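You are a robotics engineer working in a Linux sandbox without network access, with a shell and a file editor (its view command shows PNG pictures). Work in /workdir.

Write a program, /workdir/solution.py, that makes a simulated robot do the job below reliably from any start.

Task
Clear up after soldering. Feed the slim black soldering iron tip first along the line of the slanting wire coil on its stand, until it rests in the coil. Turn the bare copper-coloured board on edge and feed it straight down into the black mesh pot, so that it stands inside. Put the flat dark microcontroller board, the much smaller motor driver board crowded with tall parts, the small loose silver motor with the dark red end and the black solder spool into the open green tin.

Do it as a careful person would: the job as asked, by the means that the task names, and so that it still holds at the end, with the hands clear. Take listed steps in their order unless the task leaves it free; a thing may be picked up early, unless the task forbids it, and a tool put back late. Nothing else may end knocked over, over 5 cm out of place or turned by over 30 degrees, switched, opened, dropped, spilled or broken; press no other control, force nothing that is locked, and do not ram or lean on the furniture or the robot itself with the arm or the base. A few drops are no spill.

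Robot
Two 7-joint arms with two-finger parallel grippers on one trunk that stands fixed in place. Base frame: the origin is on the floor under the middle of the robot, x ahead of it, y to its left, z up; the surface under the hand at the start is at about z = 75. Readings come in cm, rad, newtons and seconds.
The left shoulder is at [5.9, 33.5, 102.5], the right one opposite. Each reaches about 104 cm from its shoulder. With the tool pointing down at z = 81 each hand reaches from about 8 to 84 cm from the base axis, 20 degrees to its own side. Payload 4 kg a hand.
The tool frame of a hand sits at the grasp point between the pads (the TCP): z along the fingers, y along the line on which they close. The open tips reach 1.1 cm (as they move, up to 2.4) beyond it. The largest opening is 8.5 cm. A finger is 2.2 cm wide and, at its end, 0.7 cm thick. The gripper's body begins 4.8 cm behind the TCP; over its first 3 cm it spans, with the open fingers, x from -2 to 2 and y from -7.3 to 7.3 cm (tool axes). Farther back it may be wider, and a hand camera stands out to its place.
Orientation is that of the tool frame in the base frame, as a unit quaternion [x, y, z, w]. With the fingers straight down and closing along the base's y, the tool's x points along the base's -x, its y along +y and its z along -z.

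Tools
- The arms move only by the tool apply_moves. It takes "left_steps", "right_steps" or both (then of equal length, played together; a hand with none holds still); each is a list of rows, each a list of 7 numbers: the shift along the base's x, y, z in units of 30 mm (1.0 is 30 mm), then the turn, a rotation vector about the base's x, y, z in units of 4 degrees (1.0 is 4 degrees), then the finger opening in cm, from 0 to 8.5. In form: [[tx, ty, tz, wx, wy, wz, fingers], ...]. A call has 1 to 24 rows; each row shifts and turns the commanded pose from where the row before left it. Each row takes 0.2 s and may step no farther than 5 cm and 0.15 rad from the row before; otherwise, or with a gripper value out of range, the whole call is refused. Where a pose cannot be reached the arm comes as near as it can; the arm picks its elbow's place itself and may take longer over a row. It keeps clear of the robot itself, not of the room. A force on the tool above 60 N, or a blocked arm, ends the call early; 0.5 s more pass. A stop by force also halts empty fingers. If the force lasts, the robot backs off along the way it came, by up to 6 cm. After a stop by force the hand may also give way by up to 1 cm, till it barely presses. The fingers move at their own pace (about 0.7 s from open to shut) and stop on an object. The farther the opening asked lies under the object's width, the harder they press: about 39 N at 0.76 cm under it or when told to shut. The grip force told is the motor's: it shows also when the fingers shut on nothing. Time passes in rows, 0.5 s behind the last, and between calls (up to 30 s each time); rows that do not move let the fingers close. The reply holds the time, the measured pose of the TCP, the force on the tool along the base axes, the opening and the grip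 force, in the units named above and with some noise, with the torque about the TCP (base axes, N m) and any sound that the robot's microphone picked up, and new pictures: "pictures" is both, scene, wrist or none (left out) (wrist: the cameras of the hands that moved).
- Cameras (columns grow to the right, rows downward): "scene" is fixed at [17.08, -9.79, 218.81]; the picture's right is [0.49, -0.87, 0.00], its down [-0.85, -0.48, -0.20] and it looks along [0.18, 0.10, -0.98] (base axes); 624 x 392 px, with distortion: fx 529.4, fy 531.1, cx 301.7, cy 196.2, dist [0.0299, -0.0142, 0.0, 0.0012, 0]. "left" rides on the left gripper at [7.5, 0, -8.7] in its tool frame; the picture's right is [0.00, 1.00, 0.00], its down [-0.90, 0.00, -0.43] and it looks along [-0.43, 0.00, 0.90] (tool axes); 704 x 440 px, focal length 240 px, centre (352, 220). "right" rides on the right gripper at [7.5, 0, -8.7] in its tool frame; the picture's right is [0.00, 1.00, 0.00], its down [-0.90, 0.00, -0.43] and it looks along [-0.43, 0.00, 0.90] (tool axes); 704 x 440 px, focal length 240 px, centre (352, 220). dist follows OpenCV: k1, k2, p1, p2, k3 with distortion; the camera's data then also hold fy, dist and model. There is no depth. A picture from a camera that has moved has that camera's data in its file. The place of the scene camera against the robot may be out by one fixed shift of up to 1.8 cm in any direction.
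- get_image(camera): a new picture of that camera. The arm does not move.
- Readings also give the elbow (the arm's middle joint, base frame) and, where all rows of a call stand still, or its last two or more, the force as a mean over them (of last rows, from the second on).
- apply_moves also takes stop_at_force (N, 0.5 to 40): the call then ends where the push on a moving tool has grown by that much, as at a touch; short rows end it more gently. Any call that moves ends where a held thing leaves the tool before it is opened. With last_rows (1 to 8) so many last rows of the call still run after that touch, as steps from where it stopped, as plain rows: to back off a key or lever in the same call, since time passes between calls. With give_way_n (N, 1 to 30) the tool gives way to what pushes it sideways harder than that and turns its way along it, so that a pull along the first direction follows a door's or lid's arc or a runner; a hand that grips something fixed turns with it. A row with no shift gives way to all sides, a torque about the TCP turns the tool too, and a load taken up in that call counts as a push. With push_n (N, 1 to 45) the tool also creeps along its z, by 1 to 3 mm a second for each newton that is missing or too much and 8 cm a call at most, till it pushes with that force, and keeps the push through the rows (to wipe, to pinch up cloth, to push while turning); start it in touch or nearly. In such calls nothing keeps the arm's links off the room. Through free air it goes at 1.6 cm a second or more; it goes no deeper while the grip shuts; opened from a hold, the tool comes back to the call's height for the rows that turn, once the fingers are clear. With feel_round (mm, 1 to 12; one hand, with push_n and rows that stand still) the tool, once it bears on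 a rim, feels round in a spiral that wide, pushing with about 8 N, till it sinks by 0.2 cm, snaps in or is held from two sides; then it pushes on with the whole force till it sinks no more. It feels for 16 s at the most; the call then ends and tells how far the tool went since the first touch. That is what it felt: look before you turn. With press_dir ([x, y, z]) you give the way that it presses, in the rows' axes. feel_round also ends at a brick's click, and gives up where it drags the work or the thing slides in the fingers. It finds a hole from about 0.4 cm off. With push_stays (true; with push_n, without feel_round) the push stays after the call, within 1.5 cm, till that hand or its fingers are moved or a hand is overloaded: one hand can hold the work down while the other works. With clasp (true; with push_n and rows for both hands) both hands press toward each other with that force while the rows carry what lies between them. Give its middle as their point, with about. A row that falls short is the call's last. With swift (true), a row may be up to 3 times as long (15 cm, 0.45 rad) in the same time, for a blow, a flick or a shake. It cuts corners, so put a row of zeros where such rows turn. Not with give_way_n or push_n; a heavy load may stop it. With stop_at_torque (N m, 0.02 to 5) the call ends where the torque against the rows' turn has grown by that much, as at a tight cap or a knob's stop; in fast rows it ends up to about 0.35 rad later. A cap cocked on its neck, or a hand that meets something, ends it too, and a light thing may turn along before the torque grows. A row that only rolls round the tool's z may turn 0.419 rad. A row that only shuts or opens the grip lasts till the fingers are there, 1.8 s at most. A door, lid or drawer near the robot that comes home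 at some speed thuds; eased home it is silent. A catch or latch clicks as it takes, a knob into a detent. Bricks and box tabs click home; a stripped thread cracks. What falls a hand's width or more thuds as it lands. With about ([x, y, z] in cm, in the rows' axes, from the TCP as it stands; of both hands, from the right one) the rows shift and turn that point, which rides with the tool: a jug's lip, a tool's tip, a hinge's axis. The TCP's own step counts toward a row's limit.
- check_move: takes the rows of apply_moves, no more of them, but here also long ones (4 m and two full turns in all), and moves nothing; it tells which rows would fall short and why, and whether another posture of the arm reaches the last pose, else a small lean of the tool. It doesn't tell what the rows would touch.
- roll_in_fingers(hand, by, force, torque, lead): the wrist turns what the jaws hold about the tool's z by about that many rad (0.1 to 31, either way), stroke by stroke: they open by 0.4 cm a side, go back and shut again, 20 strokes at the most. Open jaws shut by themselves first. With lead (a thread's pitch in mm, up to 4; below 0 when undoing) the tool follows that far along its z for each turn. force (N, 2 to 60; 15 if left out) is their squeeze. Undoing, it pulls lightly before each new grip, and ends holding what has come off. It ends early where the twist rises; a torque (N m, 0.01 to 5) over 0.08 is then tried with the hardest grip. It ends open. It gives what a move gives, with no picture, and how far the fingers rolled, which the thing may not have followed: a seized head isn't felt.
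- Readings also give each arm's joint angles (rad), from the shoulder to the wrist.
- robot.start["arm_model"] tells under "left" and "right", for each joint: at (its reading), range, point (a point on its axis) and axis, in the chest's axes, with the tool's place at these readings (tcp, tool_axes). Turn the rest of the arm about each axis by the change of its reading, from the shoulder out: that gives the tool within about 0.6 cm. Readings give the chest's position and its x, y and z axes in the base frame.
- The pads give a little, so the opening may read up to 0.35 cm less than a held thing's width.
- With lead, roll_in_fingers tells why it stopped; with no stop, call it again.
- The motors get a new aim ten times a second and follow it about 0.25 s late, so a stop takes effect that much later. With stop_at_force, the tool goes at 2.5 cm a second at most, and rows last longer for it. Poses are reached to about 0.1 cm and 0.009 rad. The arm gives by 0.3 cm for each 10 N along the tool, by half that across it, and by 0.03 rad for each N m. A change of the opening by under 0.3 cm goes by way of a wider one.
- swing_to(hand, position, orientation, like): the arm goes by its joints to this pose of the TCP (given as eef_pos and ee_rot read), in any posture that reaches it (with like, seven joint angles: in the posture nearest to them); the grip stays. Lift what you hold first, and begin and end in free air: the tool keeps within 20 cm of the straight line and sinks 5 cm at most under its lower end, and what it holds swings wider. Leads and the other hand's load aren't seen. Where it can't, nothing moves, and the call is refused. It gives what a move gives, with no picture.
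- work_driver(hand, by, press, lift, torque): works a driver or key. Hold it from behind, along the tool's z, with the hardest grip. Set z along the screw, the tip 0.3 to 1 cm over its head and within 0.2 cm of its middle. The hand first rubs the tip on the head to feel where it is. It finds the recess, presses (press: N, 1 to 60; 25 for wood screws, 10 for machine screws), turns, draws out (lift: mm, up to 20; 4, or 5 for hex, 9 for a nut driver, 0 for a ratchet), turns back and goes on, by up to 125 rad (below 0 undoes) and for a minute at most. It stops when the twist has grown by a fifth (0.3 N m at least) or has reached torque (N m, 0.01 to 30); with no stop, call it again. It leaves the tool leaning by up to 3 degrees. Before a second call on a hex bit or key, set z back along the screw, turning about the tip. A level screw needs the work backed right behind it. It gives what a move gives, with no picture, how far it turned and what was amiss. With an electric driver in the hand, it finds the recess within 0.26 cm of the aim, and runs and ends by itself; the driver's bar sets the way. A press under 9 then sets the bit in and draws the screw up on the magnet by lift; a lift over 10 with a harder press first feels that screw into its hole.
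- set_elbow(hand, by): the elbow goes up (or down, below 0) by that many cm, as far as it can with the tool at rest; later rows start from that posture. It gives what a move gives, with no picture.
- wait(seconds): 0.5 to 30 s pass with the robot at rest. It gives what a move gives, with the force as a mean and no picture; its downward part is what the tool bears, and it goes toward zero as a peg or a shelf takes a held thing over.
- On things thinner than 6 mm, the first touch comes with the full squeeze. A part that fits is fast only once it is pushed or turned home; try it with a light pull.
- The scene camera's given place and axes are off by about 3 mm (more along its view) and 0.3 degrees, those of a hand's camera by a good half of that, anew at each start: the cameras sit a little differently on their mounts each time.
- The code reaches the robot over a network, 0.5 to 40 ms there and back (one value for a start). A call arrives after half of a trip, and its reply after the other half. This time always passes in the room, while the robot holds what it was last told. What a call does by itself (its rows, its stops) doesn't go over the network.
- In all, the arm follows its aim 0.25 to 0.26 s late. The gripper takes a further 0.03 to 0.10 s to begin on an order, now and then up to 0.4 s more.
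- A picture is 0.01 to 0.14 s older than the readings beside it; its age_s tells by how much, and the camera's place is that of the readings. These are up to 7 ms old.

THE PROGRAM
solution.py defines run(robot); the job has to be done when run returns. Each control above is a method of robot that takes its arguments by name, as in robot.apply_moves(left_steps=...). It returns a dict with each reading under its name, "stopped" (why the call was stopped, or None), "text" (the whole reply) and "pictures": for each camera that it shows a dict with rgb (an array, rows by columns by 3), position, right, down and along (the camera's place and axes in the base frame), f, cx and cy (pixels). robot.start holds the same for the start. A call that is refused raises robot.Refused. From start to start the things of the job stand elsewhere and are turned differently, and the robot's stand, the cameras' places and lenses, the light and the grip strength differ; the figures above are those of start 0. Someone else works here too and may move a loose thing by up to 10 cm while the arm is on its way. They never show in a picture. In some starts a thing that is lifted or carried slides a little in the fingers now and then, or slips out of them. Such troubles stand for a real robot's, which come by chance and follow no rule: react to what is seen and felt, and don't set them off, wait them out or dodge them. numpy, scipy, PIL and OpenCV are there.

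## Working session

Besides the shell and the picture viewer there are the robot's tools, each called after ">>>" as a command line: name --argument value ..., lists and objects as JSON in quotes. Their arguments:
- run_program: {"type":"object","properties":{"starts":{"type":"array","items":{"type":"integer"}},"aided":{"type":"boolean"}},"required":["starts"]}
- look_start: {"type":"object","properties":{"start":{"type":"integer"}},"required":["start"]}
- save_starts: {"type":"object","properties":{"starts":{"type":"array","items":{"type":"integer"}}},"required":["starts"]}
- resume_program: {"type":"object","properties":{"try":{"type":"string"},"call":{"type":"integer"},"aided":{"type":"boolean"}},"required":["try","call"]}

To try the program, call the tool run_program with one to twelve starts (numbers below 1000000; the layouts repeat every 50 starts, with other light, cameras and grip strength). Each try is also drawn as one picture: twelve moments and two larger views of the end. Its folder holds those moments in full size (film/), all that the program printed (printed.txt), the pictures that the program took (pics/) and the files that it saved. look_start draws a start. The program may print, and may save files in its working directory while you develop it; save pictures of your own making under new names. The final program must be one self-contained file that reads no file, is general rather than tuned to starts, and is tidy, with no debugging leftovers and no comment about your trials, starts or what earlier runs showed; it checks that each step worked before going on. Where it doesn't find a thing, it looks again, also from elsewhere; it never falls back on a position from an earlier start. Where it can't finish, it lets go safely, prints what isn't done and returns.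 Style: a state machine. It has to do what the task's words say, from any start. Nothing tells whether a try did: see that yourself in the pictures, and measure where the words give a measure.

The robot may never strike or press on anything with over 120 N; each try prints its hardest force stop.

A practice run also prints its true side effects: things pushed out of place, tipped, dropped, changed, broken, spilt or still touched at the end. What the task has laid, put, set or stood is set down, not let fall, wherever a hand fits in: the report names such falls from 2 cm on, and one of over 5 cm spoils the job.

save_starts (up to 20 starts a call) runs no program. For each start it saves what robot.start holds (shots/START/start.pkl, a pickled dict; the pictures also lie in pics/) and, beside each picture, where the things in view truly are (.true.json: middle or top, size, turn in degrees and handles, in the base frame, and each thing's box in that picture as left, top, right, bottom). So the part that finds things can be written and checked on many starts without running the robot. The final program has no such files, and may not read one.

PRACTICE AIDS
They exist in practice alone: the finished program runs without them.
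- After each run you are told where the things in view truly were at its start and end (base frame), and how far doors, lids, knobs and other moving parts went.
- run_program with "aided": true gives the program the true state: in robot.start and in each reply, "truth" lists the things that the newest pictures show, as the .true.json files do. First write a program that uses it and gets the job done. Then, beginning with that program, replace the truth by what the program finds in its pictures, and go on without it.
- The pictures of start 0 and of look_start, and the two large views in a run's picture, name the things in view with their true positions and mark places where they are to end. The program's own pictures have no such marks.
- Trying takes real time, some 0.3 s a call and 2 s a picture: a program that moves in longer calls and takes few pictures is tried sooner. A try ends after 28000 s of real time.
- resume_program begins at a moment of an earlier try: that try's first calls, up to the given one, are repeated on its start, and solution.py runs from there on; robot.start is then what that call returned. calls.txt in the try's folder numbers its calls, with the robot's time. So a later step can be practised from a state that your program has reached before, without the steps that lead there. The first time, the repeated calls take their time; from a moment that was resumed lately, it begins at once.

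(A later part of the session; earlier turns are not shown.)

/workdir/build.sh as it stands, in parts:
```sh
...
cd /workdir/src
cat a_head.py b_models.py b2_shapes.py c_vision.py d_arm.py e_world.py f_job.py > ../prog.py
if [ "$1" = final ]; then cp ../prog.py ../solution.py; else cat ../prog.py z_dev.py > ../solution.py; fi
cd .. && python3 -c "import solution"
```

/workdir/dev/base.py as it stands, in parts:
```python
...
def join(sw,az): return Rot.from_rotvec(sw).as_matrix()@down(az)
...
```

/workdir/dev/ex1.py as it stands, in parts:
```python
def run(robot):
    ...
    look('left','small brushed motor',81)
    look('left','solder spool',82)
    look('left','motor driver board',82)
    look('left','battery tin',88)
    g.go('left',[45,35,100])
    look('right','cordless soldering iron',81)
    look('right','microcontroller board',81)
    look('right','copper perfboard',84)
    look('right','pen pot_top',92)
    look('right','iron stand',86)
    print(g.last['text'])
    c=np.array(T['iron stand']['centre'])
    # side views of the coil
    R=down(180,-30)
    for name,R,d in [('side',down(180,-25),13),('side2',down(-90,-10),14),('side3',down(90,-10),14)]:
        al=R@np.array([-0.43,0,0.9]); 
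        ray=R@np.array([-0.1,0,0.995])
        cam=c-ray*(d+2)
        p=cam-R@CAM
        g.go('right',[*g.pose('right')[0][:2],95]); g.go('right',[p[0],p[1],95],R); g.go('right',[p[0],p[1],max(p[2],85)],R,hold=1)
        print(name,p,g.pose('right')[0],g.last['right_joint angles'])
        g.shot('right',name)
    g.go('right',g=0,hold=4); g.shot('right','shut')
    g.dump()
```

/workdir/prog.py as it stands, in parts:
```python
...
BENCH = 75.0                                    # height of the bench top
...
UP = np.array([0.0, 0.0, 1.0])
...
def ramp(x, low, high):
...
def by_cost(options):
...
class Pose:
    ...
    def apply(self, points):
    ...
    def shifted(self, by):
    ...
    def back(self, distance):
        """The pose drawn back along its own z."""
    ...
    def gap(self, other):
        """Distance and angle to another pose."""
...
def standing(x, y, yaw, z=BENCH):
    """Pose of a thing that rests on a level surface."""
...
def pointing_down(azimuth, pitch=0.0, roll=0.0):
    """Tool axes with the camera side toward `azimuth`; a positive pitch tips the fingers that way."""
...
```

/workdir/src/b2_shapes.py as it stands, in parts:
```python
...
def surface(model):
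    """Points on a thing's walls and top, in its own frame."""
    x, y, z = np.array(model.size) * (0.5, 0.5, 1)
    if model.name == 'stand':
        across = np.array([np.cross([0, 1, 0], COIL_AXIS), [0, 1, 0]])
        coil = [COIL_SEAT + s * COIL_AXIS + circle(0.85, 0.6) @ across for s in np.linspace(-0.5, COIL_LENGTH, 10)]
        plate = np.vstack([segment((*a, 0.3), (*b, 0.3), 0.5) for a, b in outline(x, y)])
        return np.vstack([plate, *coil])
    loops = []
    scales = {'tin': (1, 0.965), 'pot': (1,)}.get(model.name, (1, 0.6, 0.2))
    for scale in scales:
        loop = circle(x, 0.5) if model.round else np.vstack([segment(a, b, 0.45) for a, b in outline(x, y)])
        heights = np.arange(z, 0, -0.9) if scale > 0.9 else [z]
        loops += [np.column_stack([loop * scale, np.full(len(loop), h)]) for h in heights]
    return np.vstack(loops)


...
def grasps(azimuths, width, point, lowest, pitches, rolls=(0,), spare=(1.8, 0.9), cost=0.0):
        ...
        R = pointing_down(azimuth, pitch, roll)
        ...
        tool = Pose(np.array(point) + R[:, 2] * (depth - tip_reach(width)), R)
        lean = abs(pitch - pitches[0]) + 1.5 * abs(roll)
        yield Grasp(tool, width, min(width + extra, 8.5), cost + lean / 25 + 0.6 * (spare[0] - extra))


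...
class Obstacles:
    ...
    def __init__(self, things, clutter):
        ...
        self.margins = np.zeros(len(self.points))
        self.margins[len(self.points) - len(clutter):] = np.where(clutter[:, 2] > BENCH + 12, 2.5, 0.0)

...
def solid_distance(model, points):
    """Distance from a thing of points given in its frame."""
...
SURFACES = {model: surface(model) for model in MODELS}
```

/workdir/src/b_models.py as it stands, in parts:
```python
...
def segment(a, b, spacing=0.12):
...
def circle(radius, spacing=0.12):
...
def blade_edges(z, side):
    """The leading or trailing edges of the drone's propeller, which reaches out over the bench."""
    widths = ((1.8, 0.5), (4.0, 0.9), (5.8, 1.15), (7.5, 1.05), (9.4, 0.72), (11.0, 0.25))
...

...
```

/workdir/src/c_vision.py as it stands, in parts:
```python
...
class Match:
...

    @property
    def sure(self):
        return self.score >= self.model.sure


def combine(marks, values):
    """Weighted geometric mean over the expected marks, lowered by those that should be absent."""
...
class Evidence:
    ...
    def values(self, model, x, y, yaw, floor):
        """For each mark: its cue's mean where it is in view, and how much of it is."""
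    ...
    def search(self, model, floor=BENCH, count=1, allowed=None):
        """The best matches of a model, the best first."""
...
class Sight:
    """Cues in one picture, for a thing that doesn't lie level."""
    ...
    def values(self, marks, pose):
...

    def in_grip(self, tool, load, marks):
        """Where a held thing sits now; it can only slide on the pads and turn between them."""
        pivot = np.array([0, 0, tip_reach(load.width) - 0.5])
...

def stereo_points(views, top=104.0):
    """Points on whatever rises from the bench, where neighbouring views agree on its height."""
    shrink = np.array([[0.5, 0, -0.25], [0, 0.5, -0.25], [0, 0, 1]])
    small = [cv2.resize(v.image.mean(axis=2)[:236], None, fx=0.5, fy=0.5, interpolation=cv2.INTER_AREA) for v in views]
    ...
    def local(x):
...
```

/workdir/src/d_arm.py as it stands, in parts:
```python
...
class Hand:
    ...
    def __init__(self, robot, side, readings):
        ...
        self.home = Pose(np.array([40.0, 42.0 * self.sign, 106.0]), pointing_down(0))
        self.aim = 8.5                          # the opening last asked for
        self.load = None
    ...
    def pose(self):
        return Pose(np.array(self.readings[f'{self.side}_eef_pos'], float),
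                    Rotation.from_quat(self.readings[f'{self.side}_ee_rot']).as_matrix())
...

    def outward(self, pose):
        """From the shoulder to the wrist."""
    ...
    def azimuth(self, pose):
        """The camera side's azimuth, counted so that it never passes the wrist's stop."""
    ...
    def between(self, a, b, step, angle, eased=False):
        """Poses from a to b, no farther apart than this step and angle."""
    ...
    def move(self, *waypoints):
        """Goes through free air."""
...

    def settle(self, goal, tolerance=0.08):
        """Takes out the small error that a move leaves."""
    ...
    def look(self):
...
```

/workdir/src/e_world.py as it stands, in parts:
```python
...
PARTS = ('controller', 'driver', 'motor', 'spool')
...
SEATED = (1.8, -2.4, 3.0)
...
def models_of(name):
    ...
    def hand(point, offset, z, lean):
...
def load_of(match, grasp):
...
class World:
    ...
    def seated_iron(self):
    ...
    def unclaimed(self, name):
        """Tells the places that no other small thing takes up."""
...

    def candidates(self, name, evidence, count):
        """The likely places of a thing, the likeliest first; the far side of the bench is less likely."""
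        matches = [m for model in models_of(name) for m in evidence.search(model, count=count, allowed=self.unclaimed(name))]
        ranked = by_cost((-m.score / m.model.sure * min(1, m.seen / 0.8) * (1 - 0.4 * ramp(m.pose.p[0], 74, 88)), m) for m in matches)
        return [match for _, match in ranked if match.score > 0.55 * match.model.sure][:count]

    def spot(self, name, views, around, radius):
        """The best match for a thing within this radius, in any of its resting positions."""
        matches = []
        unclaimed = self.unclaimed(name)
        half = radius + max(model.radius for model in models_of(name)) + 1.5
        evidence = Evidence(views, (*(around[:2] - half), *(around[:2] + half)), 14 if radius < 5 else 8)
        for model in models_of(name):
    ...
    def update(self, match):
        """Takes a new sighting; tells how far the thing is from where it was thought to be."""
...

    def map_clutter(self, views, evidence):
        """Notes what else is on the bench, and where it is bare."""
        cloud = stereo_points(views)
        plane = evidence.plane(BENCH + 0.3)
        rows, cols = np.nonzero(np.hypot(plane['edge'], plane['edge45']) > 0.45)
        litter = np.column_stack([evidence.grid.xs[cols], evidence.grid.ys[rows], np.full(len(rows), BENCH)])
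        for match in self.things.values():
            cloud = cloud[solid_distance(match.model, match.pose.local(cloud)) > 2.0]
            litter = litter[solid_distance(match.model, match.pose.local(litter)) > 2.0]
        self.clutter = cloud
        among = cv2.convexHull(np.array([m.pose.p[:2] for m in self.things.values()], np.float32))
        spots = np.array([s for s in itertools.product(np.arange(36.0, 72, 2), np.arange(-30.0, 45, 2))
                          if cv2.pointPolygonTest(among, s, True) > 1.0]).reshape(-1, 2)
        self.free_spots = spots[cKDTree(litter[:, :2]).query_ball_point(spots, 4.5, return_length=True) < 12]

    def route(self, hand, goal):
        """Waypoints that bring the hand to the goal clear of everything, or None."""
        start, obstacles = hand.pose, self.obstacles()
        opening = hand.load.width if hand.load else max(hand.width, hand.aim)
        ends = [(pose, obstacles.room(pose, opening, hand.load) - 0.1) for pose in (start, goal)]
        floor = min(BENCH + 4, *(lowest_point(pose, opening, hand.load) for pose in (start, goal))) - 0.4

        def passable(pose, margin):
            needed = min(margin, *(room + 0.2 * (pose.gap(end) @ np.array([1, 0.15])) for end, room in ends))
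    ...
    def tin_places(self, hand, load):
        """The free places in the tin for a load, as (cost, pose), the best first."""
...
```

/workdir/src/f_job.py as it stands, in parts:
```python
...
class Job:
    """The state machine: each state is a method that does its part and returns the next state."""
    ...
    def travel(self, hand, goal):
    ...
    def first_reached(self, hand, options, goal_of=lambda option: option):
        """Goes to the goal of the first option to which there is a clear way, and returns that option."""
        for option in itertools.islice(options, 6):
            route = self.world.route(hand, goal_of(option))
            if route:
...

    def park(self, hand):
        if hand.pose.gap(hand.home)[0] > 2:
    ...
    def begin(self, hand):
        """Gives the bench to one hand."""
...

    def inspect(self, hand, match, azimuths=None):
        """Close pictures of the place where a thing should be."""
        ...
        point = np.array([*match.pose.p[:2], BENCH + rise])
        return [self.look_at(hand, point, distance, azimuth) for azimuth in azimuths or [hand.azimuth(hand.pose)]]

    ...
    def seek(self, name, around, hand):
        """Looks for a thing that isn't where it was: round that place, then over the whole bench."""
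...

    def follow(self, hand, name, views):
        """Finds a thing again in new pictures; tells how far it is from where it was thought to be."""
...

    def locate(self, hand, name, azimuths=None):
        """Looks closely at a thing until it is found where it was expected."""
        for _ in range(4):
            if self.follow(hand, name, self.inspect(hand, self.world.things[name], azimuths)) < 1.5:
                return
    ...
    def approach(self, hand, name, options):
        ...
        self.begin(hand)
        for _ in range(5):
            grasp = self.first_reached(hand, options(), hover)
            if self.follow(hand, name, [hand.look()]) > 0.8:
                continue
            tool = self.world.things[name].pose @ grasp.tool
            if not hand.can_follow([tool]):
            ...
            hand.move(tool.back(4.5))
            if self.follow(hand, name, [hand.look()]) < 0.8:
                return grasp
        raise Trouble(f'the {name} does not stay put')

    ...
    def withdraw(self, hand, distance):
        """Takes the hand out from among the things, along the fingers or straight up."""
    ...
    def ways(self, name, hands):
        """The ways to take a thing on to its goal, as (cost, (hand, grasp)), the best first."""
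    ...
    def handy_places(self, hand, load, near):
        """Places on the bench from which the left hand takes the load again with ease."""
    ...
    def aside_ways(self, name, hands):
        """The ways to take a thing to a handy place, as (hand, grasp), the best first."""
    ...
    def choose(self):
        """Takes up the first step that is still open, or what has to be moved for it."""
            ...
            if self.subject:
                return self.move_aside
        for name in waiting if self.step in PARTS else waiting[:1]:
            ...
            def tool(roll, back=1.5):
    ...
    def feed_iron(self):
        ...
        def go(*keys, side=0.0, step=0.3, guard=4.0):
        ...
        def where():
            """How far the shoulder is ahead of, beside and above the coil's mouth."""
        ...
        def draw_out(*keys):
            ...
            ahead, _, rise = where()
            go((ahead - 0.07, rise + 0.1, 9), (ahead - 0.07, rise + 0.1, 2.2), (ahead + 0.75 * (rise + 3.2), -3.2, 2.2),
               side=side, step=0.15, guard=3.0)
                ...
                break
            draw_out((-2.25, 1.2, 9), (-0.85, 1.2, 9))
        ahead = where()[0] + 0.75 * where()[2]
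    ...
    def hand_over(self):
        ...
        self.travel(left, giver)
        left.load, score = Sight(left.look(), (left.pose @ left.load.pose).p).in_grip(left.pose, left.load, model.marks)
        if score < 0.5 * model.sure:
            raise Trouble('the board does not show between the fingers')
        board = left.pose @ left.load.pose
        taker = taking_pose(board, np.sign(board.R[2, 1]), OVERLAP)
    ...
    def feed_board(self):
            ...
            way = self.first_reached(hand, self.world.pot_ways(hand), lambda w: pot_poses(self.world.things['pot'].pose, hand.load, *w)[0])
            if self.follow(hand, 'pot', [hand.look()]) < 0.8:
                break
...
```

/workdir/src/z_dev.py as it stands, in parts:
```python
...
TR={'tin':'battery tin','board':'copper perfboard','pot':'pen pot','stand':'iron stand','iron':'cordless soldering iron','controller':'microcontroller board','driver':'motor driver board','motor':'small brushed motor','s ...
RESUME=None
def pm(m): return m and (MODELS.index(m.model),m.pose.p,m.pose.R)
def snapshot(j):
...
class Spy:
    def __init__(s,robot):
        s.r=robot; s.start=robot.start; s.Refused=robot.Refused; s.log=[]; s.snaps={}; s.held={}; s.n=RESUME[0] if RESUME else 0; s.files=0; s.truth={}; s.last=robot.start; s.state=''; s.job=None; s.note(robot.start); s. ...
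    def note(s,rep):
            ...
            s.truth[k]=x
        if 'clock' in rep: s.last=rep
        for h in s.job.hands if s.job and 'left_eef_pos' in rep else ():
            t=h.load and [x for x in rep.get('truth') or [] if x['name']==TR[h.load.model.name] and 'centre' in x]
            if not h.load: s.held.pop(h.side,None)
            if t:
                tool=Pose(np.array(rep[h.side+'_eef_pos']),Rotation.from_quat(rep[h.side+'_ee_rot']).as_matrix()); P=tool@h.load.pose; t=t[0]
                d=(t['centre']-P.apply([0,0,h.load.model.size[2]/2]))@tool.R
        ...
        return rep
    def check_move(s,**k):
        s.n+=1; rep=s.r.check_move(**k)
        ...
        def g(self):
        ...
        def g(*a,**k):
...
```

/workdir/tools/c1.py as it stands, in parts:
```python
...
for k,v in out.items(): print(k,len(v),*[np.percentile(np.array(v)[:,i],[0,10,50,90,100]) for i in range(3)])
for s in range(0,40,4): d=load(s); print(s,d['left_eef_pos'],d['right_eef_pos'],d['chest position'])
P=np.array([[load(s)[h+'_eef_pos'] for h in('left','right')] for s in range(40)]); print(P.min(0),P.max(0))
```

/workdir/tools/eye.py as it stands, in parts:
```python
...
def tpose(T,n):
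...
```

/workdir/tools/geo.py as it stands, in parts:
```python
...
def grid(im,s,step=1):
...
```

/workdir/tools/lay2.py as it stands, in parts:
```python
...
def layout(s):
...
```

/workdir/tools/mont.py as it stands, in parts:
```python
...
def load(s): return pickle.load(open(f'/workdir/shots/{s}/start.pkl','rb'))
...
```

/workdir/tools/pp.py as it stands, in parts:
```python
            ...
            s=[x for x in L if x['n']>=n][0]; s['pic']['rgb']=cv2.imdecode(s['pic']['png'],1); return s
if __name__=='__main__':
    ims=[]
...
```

View /workdir/v/pp.png

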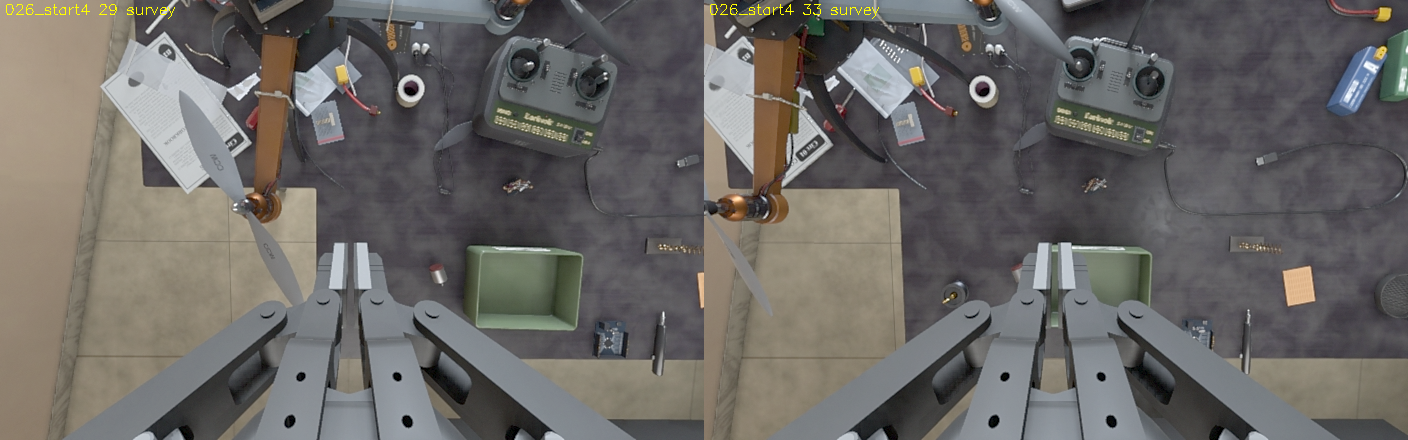

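```bash
cd /workdir; python3 - <<'E'
from tools.ed import *
# A: clutter
between('e_world.py','    def map_clutter(self','    def route(self','''    def map_clutter(self, views, evidence):
        """Notes what else is on the bench, and where it is bare."""
        cloud = stereo_points(views)
        plane = evidence.plane(BENCH + 0.3)
        rows, cols = np.nonzero(np.hypot(plane['edge'], plane['edge45']) > 0.45)
        litter = np.column_stack([evidence.grid.xs[cols], evidence.grid.ys[rows], np.full(len(rows), BENCH)])
        for match in self.things.values():
            cloud = cloud[solid_distance(match.model, match.pose.local(cloud)) > 2.0]
            litter = litter[solid_distance(match.model, match.pose.local(litter)) > 2.0]
        hull = cv2.convexHull(np.array([m.pose.p[:2] for m in self.things.values()], np.float32))

        def inset(points):
            return np.array([cv2.pointPolygonTest(hull, point, True) for point in points[:, :2].tolist()])

        solid = cKDTree(cloud).query_ball_point(cloud, 3.0, return_length=True) > 20
        aloft = (cloud[:, 2] > BENCH + 5) & (inset(cloud) < -12)
        propellers = [m.pose.apply(SURFACES[m.model]) for m in evidence.search(models_of('propeller')[0], count=2) if m.sure]
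        self.clutter = np.vstack([cloud[solid | aloft], *propellers])
        spots = np.mgrid[36.0:72:2, -30:45:2].reshape(2, -1).T
        bare = cKDTree(litter[:, :2]).query_ball_point(spots, 4.5, return_length=True) < 12
        self.free_spots = spots[bare & (inset(spots) > 1.0)]

''')
sub('b2_shapes.py','''    loops = []
''','''    if model.name == 'propeller':
        hub = [np.column_stack([circle(1.6, 0.5), np.full(20, h)]) for h in np.arange(15.5, z)]
        return np.vstack([*hub, *(segment((-x, side * y / 2, 22.3), (x, side * y / 2, 22.3), 0.5) for side in (1, -1))])
    loops = []
''')
sub('b2_shapes.py','BENCH + 12, 2.5, 0.0','BENCH + 12, 2.0, 0.0')
sub('b2_shapes.py','''        lean = abs(pitch - pitches[0]) + 1.5 * abs(roll)
''','''        lean = abs(pitch - pitches[0]) + max(-pitch - 12, 0) + 1.5 * abs(roll)
''')
# F: candidates
between('e_world.py','    def candidates(self','    def spot(self','''    def candidates(self, name, evidence, count):
        """The likely places of a thing, the likeliest first; the fringes of the work area are less likely."""
        def odds(match):
            x, y, _ = match.pose.p
            cluttered = np.sum(np.linalg.norm(self.clutter - match.pose.p, axis=1) < 5) > 40
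            fringe = max(ramp(x, 74, 88), ramp(abs(y), 58, 68), cluttered)
            return match.score / match.model.sure * min(1, match.seen / 0.8) * (1 - 0.4 * fringe)

        matches = [m for model in models_of(name) for m in evidence.search(model, count=count, allowed=self.unclaimed(name))]
        return [match for cost, match in by_cost((-odds(m), m) for m in matches) if -cost > 0.55][:count]

''')
# D: no in_grip
between('c_vision.py','\n    def in_grip(self','\n\ndef stereo_points','')
between('f_job.py','        left.load, score = Sight(left.look()','        board = left.pose @ left.load.pose','')
s=open('src/z_dev.py').read(); s=''.join(l for l in s.splitlines(True) if 'in_grip' not in l); open('src/z_dev.py','w').write(s)
# B: follow
between('f_job.py','    def follow(self','    def locate(self','''    def sighted(self, name, views):
        """Finds a thing again in new pictures; tells how far it is from where it was thought to be, or None."""
        for radius in (2.5, 14):
            match = self.world.spot(name, views, self.world.things[name].pose.p, radius)
            if match and match.sure:
                return self.world.update(match)
        return None

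    def follow(self, hand, name, views):
        """Like sighted, but looks from elsewhere if the thing doesn't show in these pictures."""
        moved = self.sighted(name, views)
        if moved is None:
            self.withdraw(hand, 4)
            moved = self.sighted(name, self.inspect(hand, self.world.things[name], hand.azimuth(hand.pose) * 0.6 + np.array([-30, 30])))
        if moved is None:
            self.seek(name, self.world.things[name].pose.p, hand)
            self.begin(hand)
        return np.inf if moved is None else moved

    def stays(self, hand, name):
        """Whether a thing is still where it was; if it is, the hand too ends where it was."""
        here = hand.pose
        if self.follow(hand, name, [hand.look()]) > 0.8:
            return False
        if hand.pose.gap(here)[0] > 1:
            self.travel(hand, here.back(4))
            hand.move(here)
        return True

''')
sub('f_job.py','''for azimuth in azimuths or [hand.azimuth(hand.pose)]]''','''for azimuth in azimuths] ''')
sub('f_job.py','''    def inspect(self, hand, match, azimuths=None):''','''    def inspect(self, hand, match, azimuths=()):''')
sub('f_job.py','''for azimuth in azimuths] ''','''for azimuth in [*azimuths] or [hand.azimuth(hand.pose)]]''')
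sub('f_job.py','def locate(self, hand, name, azimuths=None)','def locate(self, hand, name, azimuths=())')
sub('f_job.py','''            if self.follow(hand, name, [hand.look()]) > 0.8:
                continue
''','''            if not self.stays(hand, name):
                continue
''')
sub('f_job.py','''            if self.follow(hand, name, [hand.look()]) < 0.8:
                return grasp
''','''            if self.stays(hand, name):
                return grasp
''')
sub('f_job.py','''            if self.follow(hand, 'pot', [hand.look()]) < 0.8:''','''            if self.stays(hand, 'pot'):''')
sub('f_job.py','''        for _ in range(5):
            grasp = self''','''        for _ in range(4):
            grasp = self''')
# C: feed
between('f_job.py','            go((ahead - 0.07, rise + 0.1, 9)','            draw_out((-2.25','''            stopped = go((ahead - 0.07, rise + 0.1, 9), (ahead - 0.07, rise + 0.1, 2.2), (ahead + 0.75 * (rise + 3.2), -3.2, 2.2),
                         side=side, step=0.15, guard=3.0)
            ahead, side, rise = where()
            if rise < -1.7 and stopped:
                drift = stand.pose.R @ (SEATED[0] - ahead + 0.75 * (SEATED[1] - rise), side, 0)
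                self.world.things['stand'] = replace(stand, pose=stand.pose.shifted(drift))
                return self.leave_iron
            if rise < -1.7:
                break
''')
# E: unwind
sub('d_arm.py','''        self.aim = 8.5 ''','''        self.usual_posture = list(readings[f'{side}_joint angles'])
        self.aim = 8.5 ''')
sub('d_arm.py','''    def outward(self, pose):''','''    @property
    def wound_up(self):
        """Whether the shoulder has turned round toward its stop."""
        return abs(self.readings[f'{self.side}_joint angles'][0]) > 2.3

    def outward(self, pose):''')
sub('d_arm.py','''    def settle(self, goal''','''    def swing(self, goal):
        """Goes by the joints into the arm's usual posture."""
        self.readings.update(self.robot.swing_to(hand=self.side, position=goal.p.tolist(), like=self.usual_posture,
                                                 orientation=Rotation.from_matrix(goal.R).as_quat().tolist()))

    def settle(self, goal''')
sub('f_job.py','''        for option in itertools.islice(options, 6):
            route''','''        if hand.wound_up:
            self.unwind(hand)
        for option in itertools.islice(options, 6):
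            route''')
sub('f_job.py','''    def park(self, hand):''','''    def unwind(self, hand):
        """Brings the arm back into its usual posture, high above everything."""
        high = Pose(np.array([46.0, np.clip(hand.pose.p[1], -36, 36), 116.0]), pointing_down(0))
        for goal in (high, Pose(high.p, pointing_down(hand.azimuth(hand.pose))), hand.pose.shifted((116 - hand.pose.p[2]) * UP)):
            route = self.world.route(hand, goal)
            if route:
                hand.move(*route)
                hand.swing(high)
                return

    def park(self, hand):''')
# dev
sub('z_dev.py','''        if 'clock' in rep: s.last=rep
''','''        if 'clock' in rep: s.last=rep
        if s.n>LIMIT+(RESUME[0] if RESUME else 0): raise RuntimeError('call limit')
        for h in ('left','right'):
            q=rep.get(h+'_joint angles')
            if q is not None and abs(q[0])>1.7 and abs(abs(q[0])-s.q.get(h,0))>0.35: s.q[h]=abs(q[0]); print(f'   [{s.n}] Q',h,np.round(q,1),rep[h+'_eef_pos'])
''')
sub('z_dev.py','RESUME=None\n','RESUME=None; LIMIT=650\n')
sub('z_dev.py','s.held={};','s.held={}; s.q={};')
sub('z_dev.py','''    def check_move(s,**k):''','''    def swing_to(s,**k):
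        s.n+=1; rep=s.note(s.r.swing_to(**k)); print(f'   [{s.n}] SWING',rep['text'][:100],rep[k['hand']+'_joint angles']); return rep
    def check_move(s,**k):''')
E
./build.sh; grep -n "def plan\|Fake" tools/plan.py | head -3
cat > tools/plan.py <<'E'
# offline dry run of the planner on true layouts
from tools.eye import *
from tools.lay2 import layout
class Fake:
    class Refused(Exception): pass
    start={'left_eef_pos':[40,42,106],'right_eef_pos':[40,-42,106],'left_ee_rot':[1,0,0,0],'right_ee_rot':[1,0,0,0],'left_grip_width':3,'right_grip_width':3,'left_joint angles':[0]*7,'right_joint angles':[0]*7}
    def check_move(s,**k): return {}
def put(h,p): h.readings[h.side+'_eef_pos']=p.p; h.readings[h.side+'_ee_rot']=Rotation.from_matrix(p.R).as_quat()
def desc(h,g,m):
    t=m.pose@g.tool; return f'{h.side[0]}{h.azimuth(t):.0f} p{np.degrees(np.arcsin(t.R[2,0])):.0f} r{np.degrees(np.arcsin(t.R[2,1])):.0f}'+(f' w{g.width}' if g.cost>=1.5 else '')
def clutter():
    c,_=pickle.load(open('runs/026_start4/clutter.pkl','rb')); c=c[cKDTree(c).query_ball_point(c,3.0,return_length=True)>20]
    m=models_of('propeller')[0]; return np.vstack([c,standing(63.9,58.5,28.5).apply(SURFACES[m])])
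def dry(s,seed=0):
    T=layout(s); J=Job(Fake()); W=J.world; t0=time.time(); rng=np.random.default_rng(seed)
    if 'pen pot' not in T and 'pen pot_top' in T: T['pen pot']=dict(centre=T['pen pot_top']['top'],yaw=0)
    if any(v not in T for v in TR.values()): return print(s,'incomplete')
    for n in TR: W.things[n]=Match(models_of(n)[0],standing(*tpose(T,n)),1)
    dx,dy=W.things['iron'].pose.p[:2]-(38.8,-8.8)
    W.clutter=clutter()+(dx,dy,0)
    among=cv2.convexHull(np.array([m.pose.p[:2] for m in W.things.values()],np.float32))
    W.free_spots=np.array([q for q in itertools.product(np.arange(36.0,60+dx,2),np.arange(-30.0,45,2)) if cv2.pointPolygonTest(among,q,True)>1.0])
    o=f'{s}: '
    for _ in range(20):
        try: st=J.choose().__name__
        except Trouble as e: o+=f'TROUBLE {J.step} {e}; '; J.setbacks[J.step]+=1; continue
        n=J.subject
        if st=='review': break
        if st=='choose': continue
        m=W.things[n]
        if st=='move_aside':
            J.set_aside.add(n); w=next(J.aside_ways(n,J.hands),None)
            if not w: o+=f'NOASIDE {n}; '; continue
            pl=next(J.handy_places(w[0],load_of(m,w[1]),m.pose.p)); W.things[n]=Match(m.model,pl,1); o+=f'ASIDE {n} {desc(*w,m)} {np.linalg.norm(pl.p-m.pose.p):.0f}cm; '; continue
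        c,(h,g)=next(J.ways(n,[J.hand])); J.done.add(n)
        if c>1.5 or n in PARTS and abs(g.tool.R[2,2])<0.95: o+=f'{n[:3]} {c:.1f} {desc(h,g,m)}'
        else: o+=n[:1]
        if n=='iron': W.things[n]=W.seated_iron()
        elif n=='board': del W.things[n]
        else:
            pc,pl=next(W.tin_places(h,load_of(m,g))); W.things[n]=Match(m.model,pl.shifted([*rng.normal(0,0.15,2),0]),1)
            if pc>2.5 or pl.p[2]>76: o+=' @%.1f,%.1f,%.1f c%.1f'%(*W.things['tin'].pose.local(pl.p),pc)
        o+='; '
    print(o,f'{time.time()-t0:.0f}s',flush=True)
if __name__=='__main__':
    for s in sys.argv[1:]: dry(int(s))
E
(python3 -m tools.plan $(seq 0 19) > v/pl0.txt 2>&1 &  python3 -m tools.plan $(seq 20 39) > v/pl1.txt 2>&1; wait); cat v/pl0.txt v/pl1.txt
```

```text
4:class Fake:
11:    T=layout(s); J=Job(Fake()); W=J.world; t0=time.time()
0: i; b; c; d; mot 1.9 r111 p0 r20 @5.8,1.8,0.4 c2.7; s;  2s
1: i; boa 1.5 l-121 p20 r0; c; dri 3.1 l-6 p12 r-10 w2.4; m @5.8,1.8,0.4 c2.7; s;  2s
2: i; b; c; d; m @5.8,1.8,0.4 c2.7; spo 2.2 l-77 p-34 r0 w4.4;  2s
3: i; ASIDE board r61 p20 r0 3cm; b; c; d; m @5.8,1.8,0.4 c2.8; s;  2s
4: i; b; c; d @2.4,3.0,0.4 c2.6; m; s;  2s
5: iro 3.4 l0 p10 r0; boa 2.2 l-88 p20 r0; c; d; m @5.8,1.8,0.4 c2.7; s;  1s
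6: i; b; c; d; m; s;  2s
7: i; b; con 4.3 l-13 p12 r0 w6.9 @-3.0,1.0,0.4 c4.3; dri 2.9 l2 p12 r10 w2.4 @4.4,2.2,0.4 c3.0; mot 2.0 l-22 p0 r-10 @4.2,-1.4,0.4 c3.8; ASIDE spool l63 p0 r0 2cm; TROUBLE spool no grasp has room; spo 6.7 l0 p0 r0 @0.4,-3.6,1.9 c9.2;  8s
8: i; b; c; d; mot 3.8 l-70 p0 r-20 w2.4; s;  2s
9: i; ASIDE board r-60 p-20 r0 8cm; b; c; d; m @5.8,1.8,0.4 c3.0; s;  1s
10: ASIDE controller l-96 p0 r0 w6.9 11cm; i; b; c @-2.8,-0.8,0.4 c2.7; d; mot 1.6 l-32 p0 r-10 @6.0,1.8,0.4 c3.4; s @3.0,-3.4,0.4 c2.9;  4s
11: i; ASIDE board r27 p20 r0 25cm; b; c; dri 4.2 r119 p24 r0 @2.4,2.2,0.4 c4.1; m @6.0,0.2,0.4 c2.9; s @3.0,-3.6,0.4 c3.0;  5s
12: i; b; c; d; mot 2.7 l76 p-24 r18 w2.4 @6.4,2.2,0.4 c2.6; s;  2s
13: i; b; c; d; m; s;  2s
14: i; ASIDE board r58 p20 r0 5cm; b; c; d; mot 2.3 l-15 p12 r-20 w2.4 @6.2,2.2,0.4 c2.5; s;  2s
15: iro 2.5 l0 p10 r0; b; c; d; mot 4.1 l42 p24 r-9 w2.4 @5.2,-1.6,0.4 c5.0; spo 5.8 l-62 p0 r0 @1.4,-3.6,1.9 c8.3;  5s
16: i; b; c; d; m @5.8,1.8,0.4 c2.8; s;  2s
17: i; ASIDE board r45 p20 r0 11cm; b; c; d; m @5.8,1.8,0.4 c2.7; s;  2s
18: i; ASIDE board r38 p20 r0 5cm; b; c; d; m; s;  1s
19: iro 1.7 l0 p0 r0; ASIDE board r63 p20 r0 26cm; b; c; d; m; s @2.8,-3.6,0.4 c2.9;  2s
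20: iro 1.6 l0 p0 r0; ASIDE board r-55 p20 r0 w6.6 15cm; b; c; d; m @5.8,1.8,0.4 c2.8; s;  2s
21: iro 2.9 l0 p0 r0; b; c @-3.2,-1.2,0.4 c2.7; d; mot 1.9 l85 p24 r-9 w2.4; s @3.0,-3.4,0.4 c2.9;  2s
22: i; b; con 3.4 l-27 p0 r0 w6.9 @-0.8,0.0,0.4 c3.7; dri 2.4 l-74 p0 r0 @5.4,1.4,0.4 c4.9; mot 5.9 l31 p12 r-10 @2.0,4.4,0.4 c7.4; ASIDE spool l81 p34 r0 9cm; TROUBLE spool no grasp has room; ASIDE spool l-75 p0 r0 0cm; TROUBLE spool no grasp has room; ASIDE spool l-75 p0 r0 0cm; TROUBLE spool no grasp has room; ASIDE spool l-75 p0 r0 0cm; TROUBLE spool no grasp has room; ASIDE spool l-75 p0 r0 0cm; TROUBLE spool no grasp has room; ASIDE spool l-75 p0 r0 0cm; TROUBLE spool no grasp has room; ASIDE spool l-75 p0 r0 0cm; TROUBLE spool no grasp has room; ASIDE spool l-75 p0 r0 0cm;  50s
23: i; b; c; d; mot 2.9 l-15 p24 r0 @4.4,-1.0,0.4 c3.9; spo 5.5 l-28 p0 r0 @1.6,-3.6,1.9 c8.0;  5s
24: i; ASIDE board r-42 p-20 r0 12cm; b; c; dri 1.8 l-60 p24 r-9 w2.4; m @4.8,0.4,0.4 c2.9; s @2.4,-3.6,0.4 c2.8;  3s
25: i; ASIDE board r35 p-20 r0 4cm; b; c; d; m @4.8,0.4,0.4 c3.1; s @3.0,-3.8,0.4 c3.2;  3s
26: i; b; c; d; m @4.8,0.0,0.4 c3.3; s @3.0,-3.6,0.4 c3.1;  3s
27: i; b; c; d; m @5.0,0.2,0.4 c2.9; s @2.8,-3.4,0.4 c3.1;  3s
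28: i; b; con 2.5 l8 p0 r0; d; m @5.8,1.8,0.4 c2.7; s;  2s
29: i; ASIDE board r37 p20 r0 1cm; b; c; d; m @6.2,0.4,0.4 c2.6; s;  1s
30: i; b; con 3.2 l-90 p0 r0 w6.9 @-0.8,0.0,0.4 c3.7; dri 2.5 l-89 p0 r-10 @5.4,2.6,0.4 c4.4; mot 3.1 l46 p0 r10 @5.4,-2.4,0.4 c5.0; ASIDE spool l-27 p34 r0 13cm; TROUBLE spool no grasp has room; ASIDE spool l-75 p0 r0 0cm; TROUBLE spool no grasp has room; ASIDE spool l-60 p0 r0 0cm; TROUBLE spool no grasp has room; ASIDE spool l0 p0 r0 0cm; TROUBLE spool no grasp has room; ASIDE spool l0 p0 r0 0cm; TROUBLE spool no grasp has room; ASIDE spool l0 p0 r0 0cm; TROUBLE spool no grasp has room; ASIDE spool l0 p0 r0 0cm; TROUBLE spool no grasp has room; ASIDE spool l0 p0 r0 0cm;  39s
31 incomplete
32: i; ASIDE board r-93 p-20 r0 w6.6 6cm; b; c; d; m @5.8,1.8,0.4 c2.7; spo 1.0 l67 p24 r0;  2s
33: i; ASIDE board r-103 p-20 r0 8cm; b; c; d; mot 3.2 l74 p0 r-10 @5.2,-0.2,0.4 c4.8; spo 1.9 l37 p-12 r0 @2.8,-3.4,0.4 c3.9;  7s
34: i; ASIDE board r41 p-20 r0 12cm; b; c; d; m; spo 1.4 l-82 p-24 r0;  2s
35: i; b; c; dri 2.1 l-21 p12 r10 w2.4; mot 1.9 l-12 p12 r-20 w2.4 @6.2,2.2,0.4 c2.7; s;  2s
36: i; ASIDE board r83 p-20 r0 9cm; b; c; d; m @5.8,1.8,0.4 c2.8; s;  1s
37: iro 2.9 l0 p10 r0; ASIDE board r66 p-20 r0 4cm; b; c; d; mot 4.2 l13 p34 r-16 w2.4 @6.4,3.0,0.4 c4.2; s;  3s
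38: i; b; c; dri 1.9 l-99 p24 r-9 w2.4 @2.6,2.8,0.4 c2.6; m @4.8,0.4,0.4 c3.1; spo 1.6 l-13 p12 r0 @2.8,-3.2,0.4 c3.4;  4s
39: i; b; c; d; m @6.4,0.6,0.4 c3.2; s;  2s
```

```bash
cd /workdir; ls; wc -l src/*; cat build.sh
```

```text
build.sh
dev
pics
prog.py
runs
shots
solution.py
src
start0
tools
v
   114 src/a_head.py
   172 src/b2_shapes.py
   186 src/b_models.py
   380 src/c_vision.py
   159 src/d_arm.py
   318 src/e_world.py
   674 src/f_job.py
    99 src/z_dev.py
  2102 total
#!/bin/bash
cd /workdir/src
cat a_head.py b_models.py b2_shapes.py c_vision.py d_arm.py e_world.py f_job.py > ../prog.py
if [ "$1" = final ]; then cp ../prog.py ../solution.py; else cat ../prog.py z_dev.py > ../solution.py; fi
cd .. && python3 -c "import solution"
```

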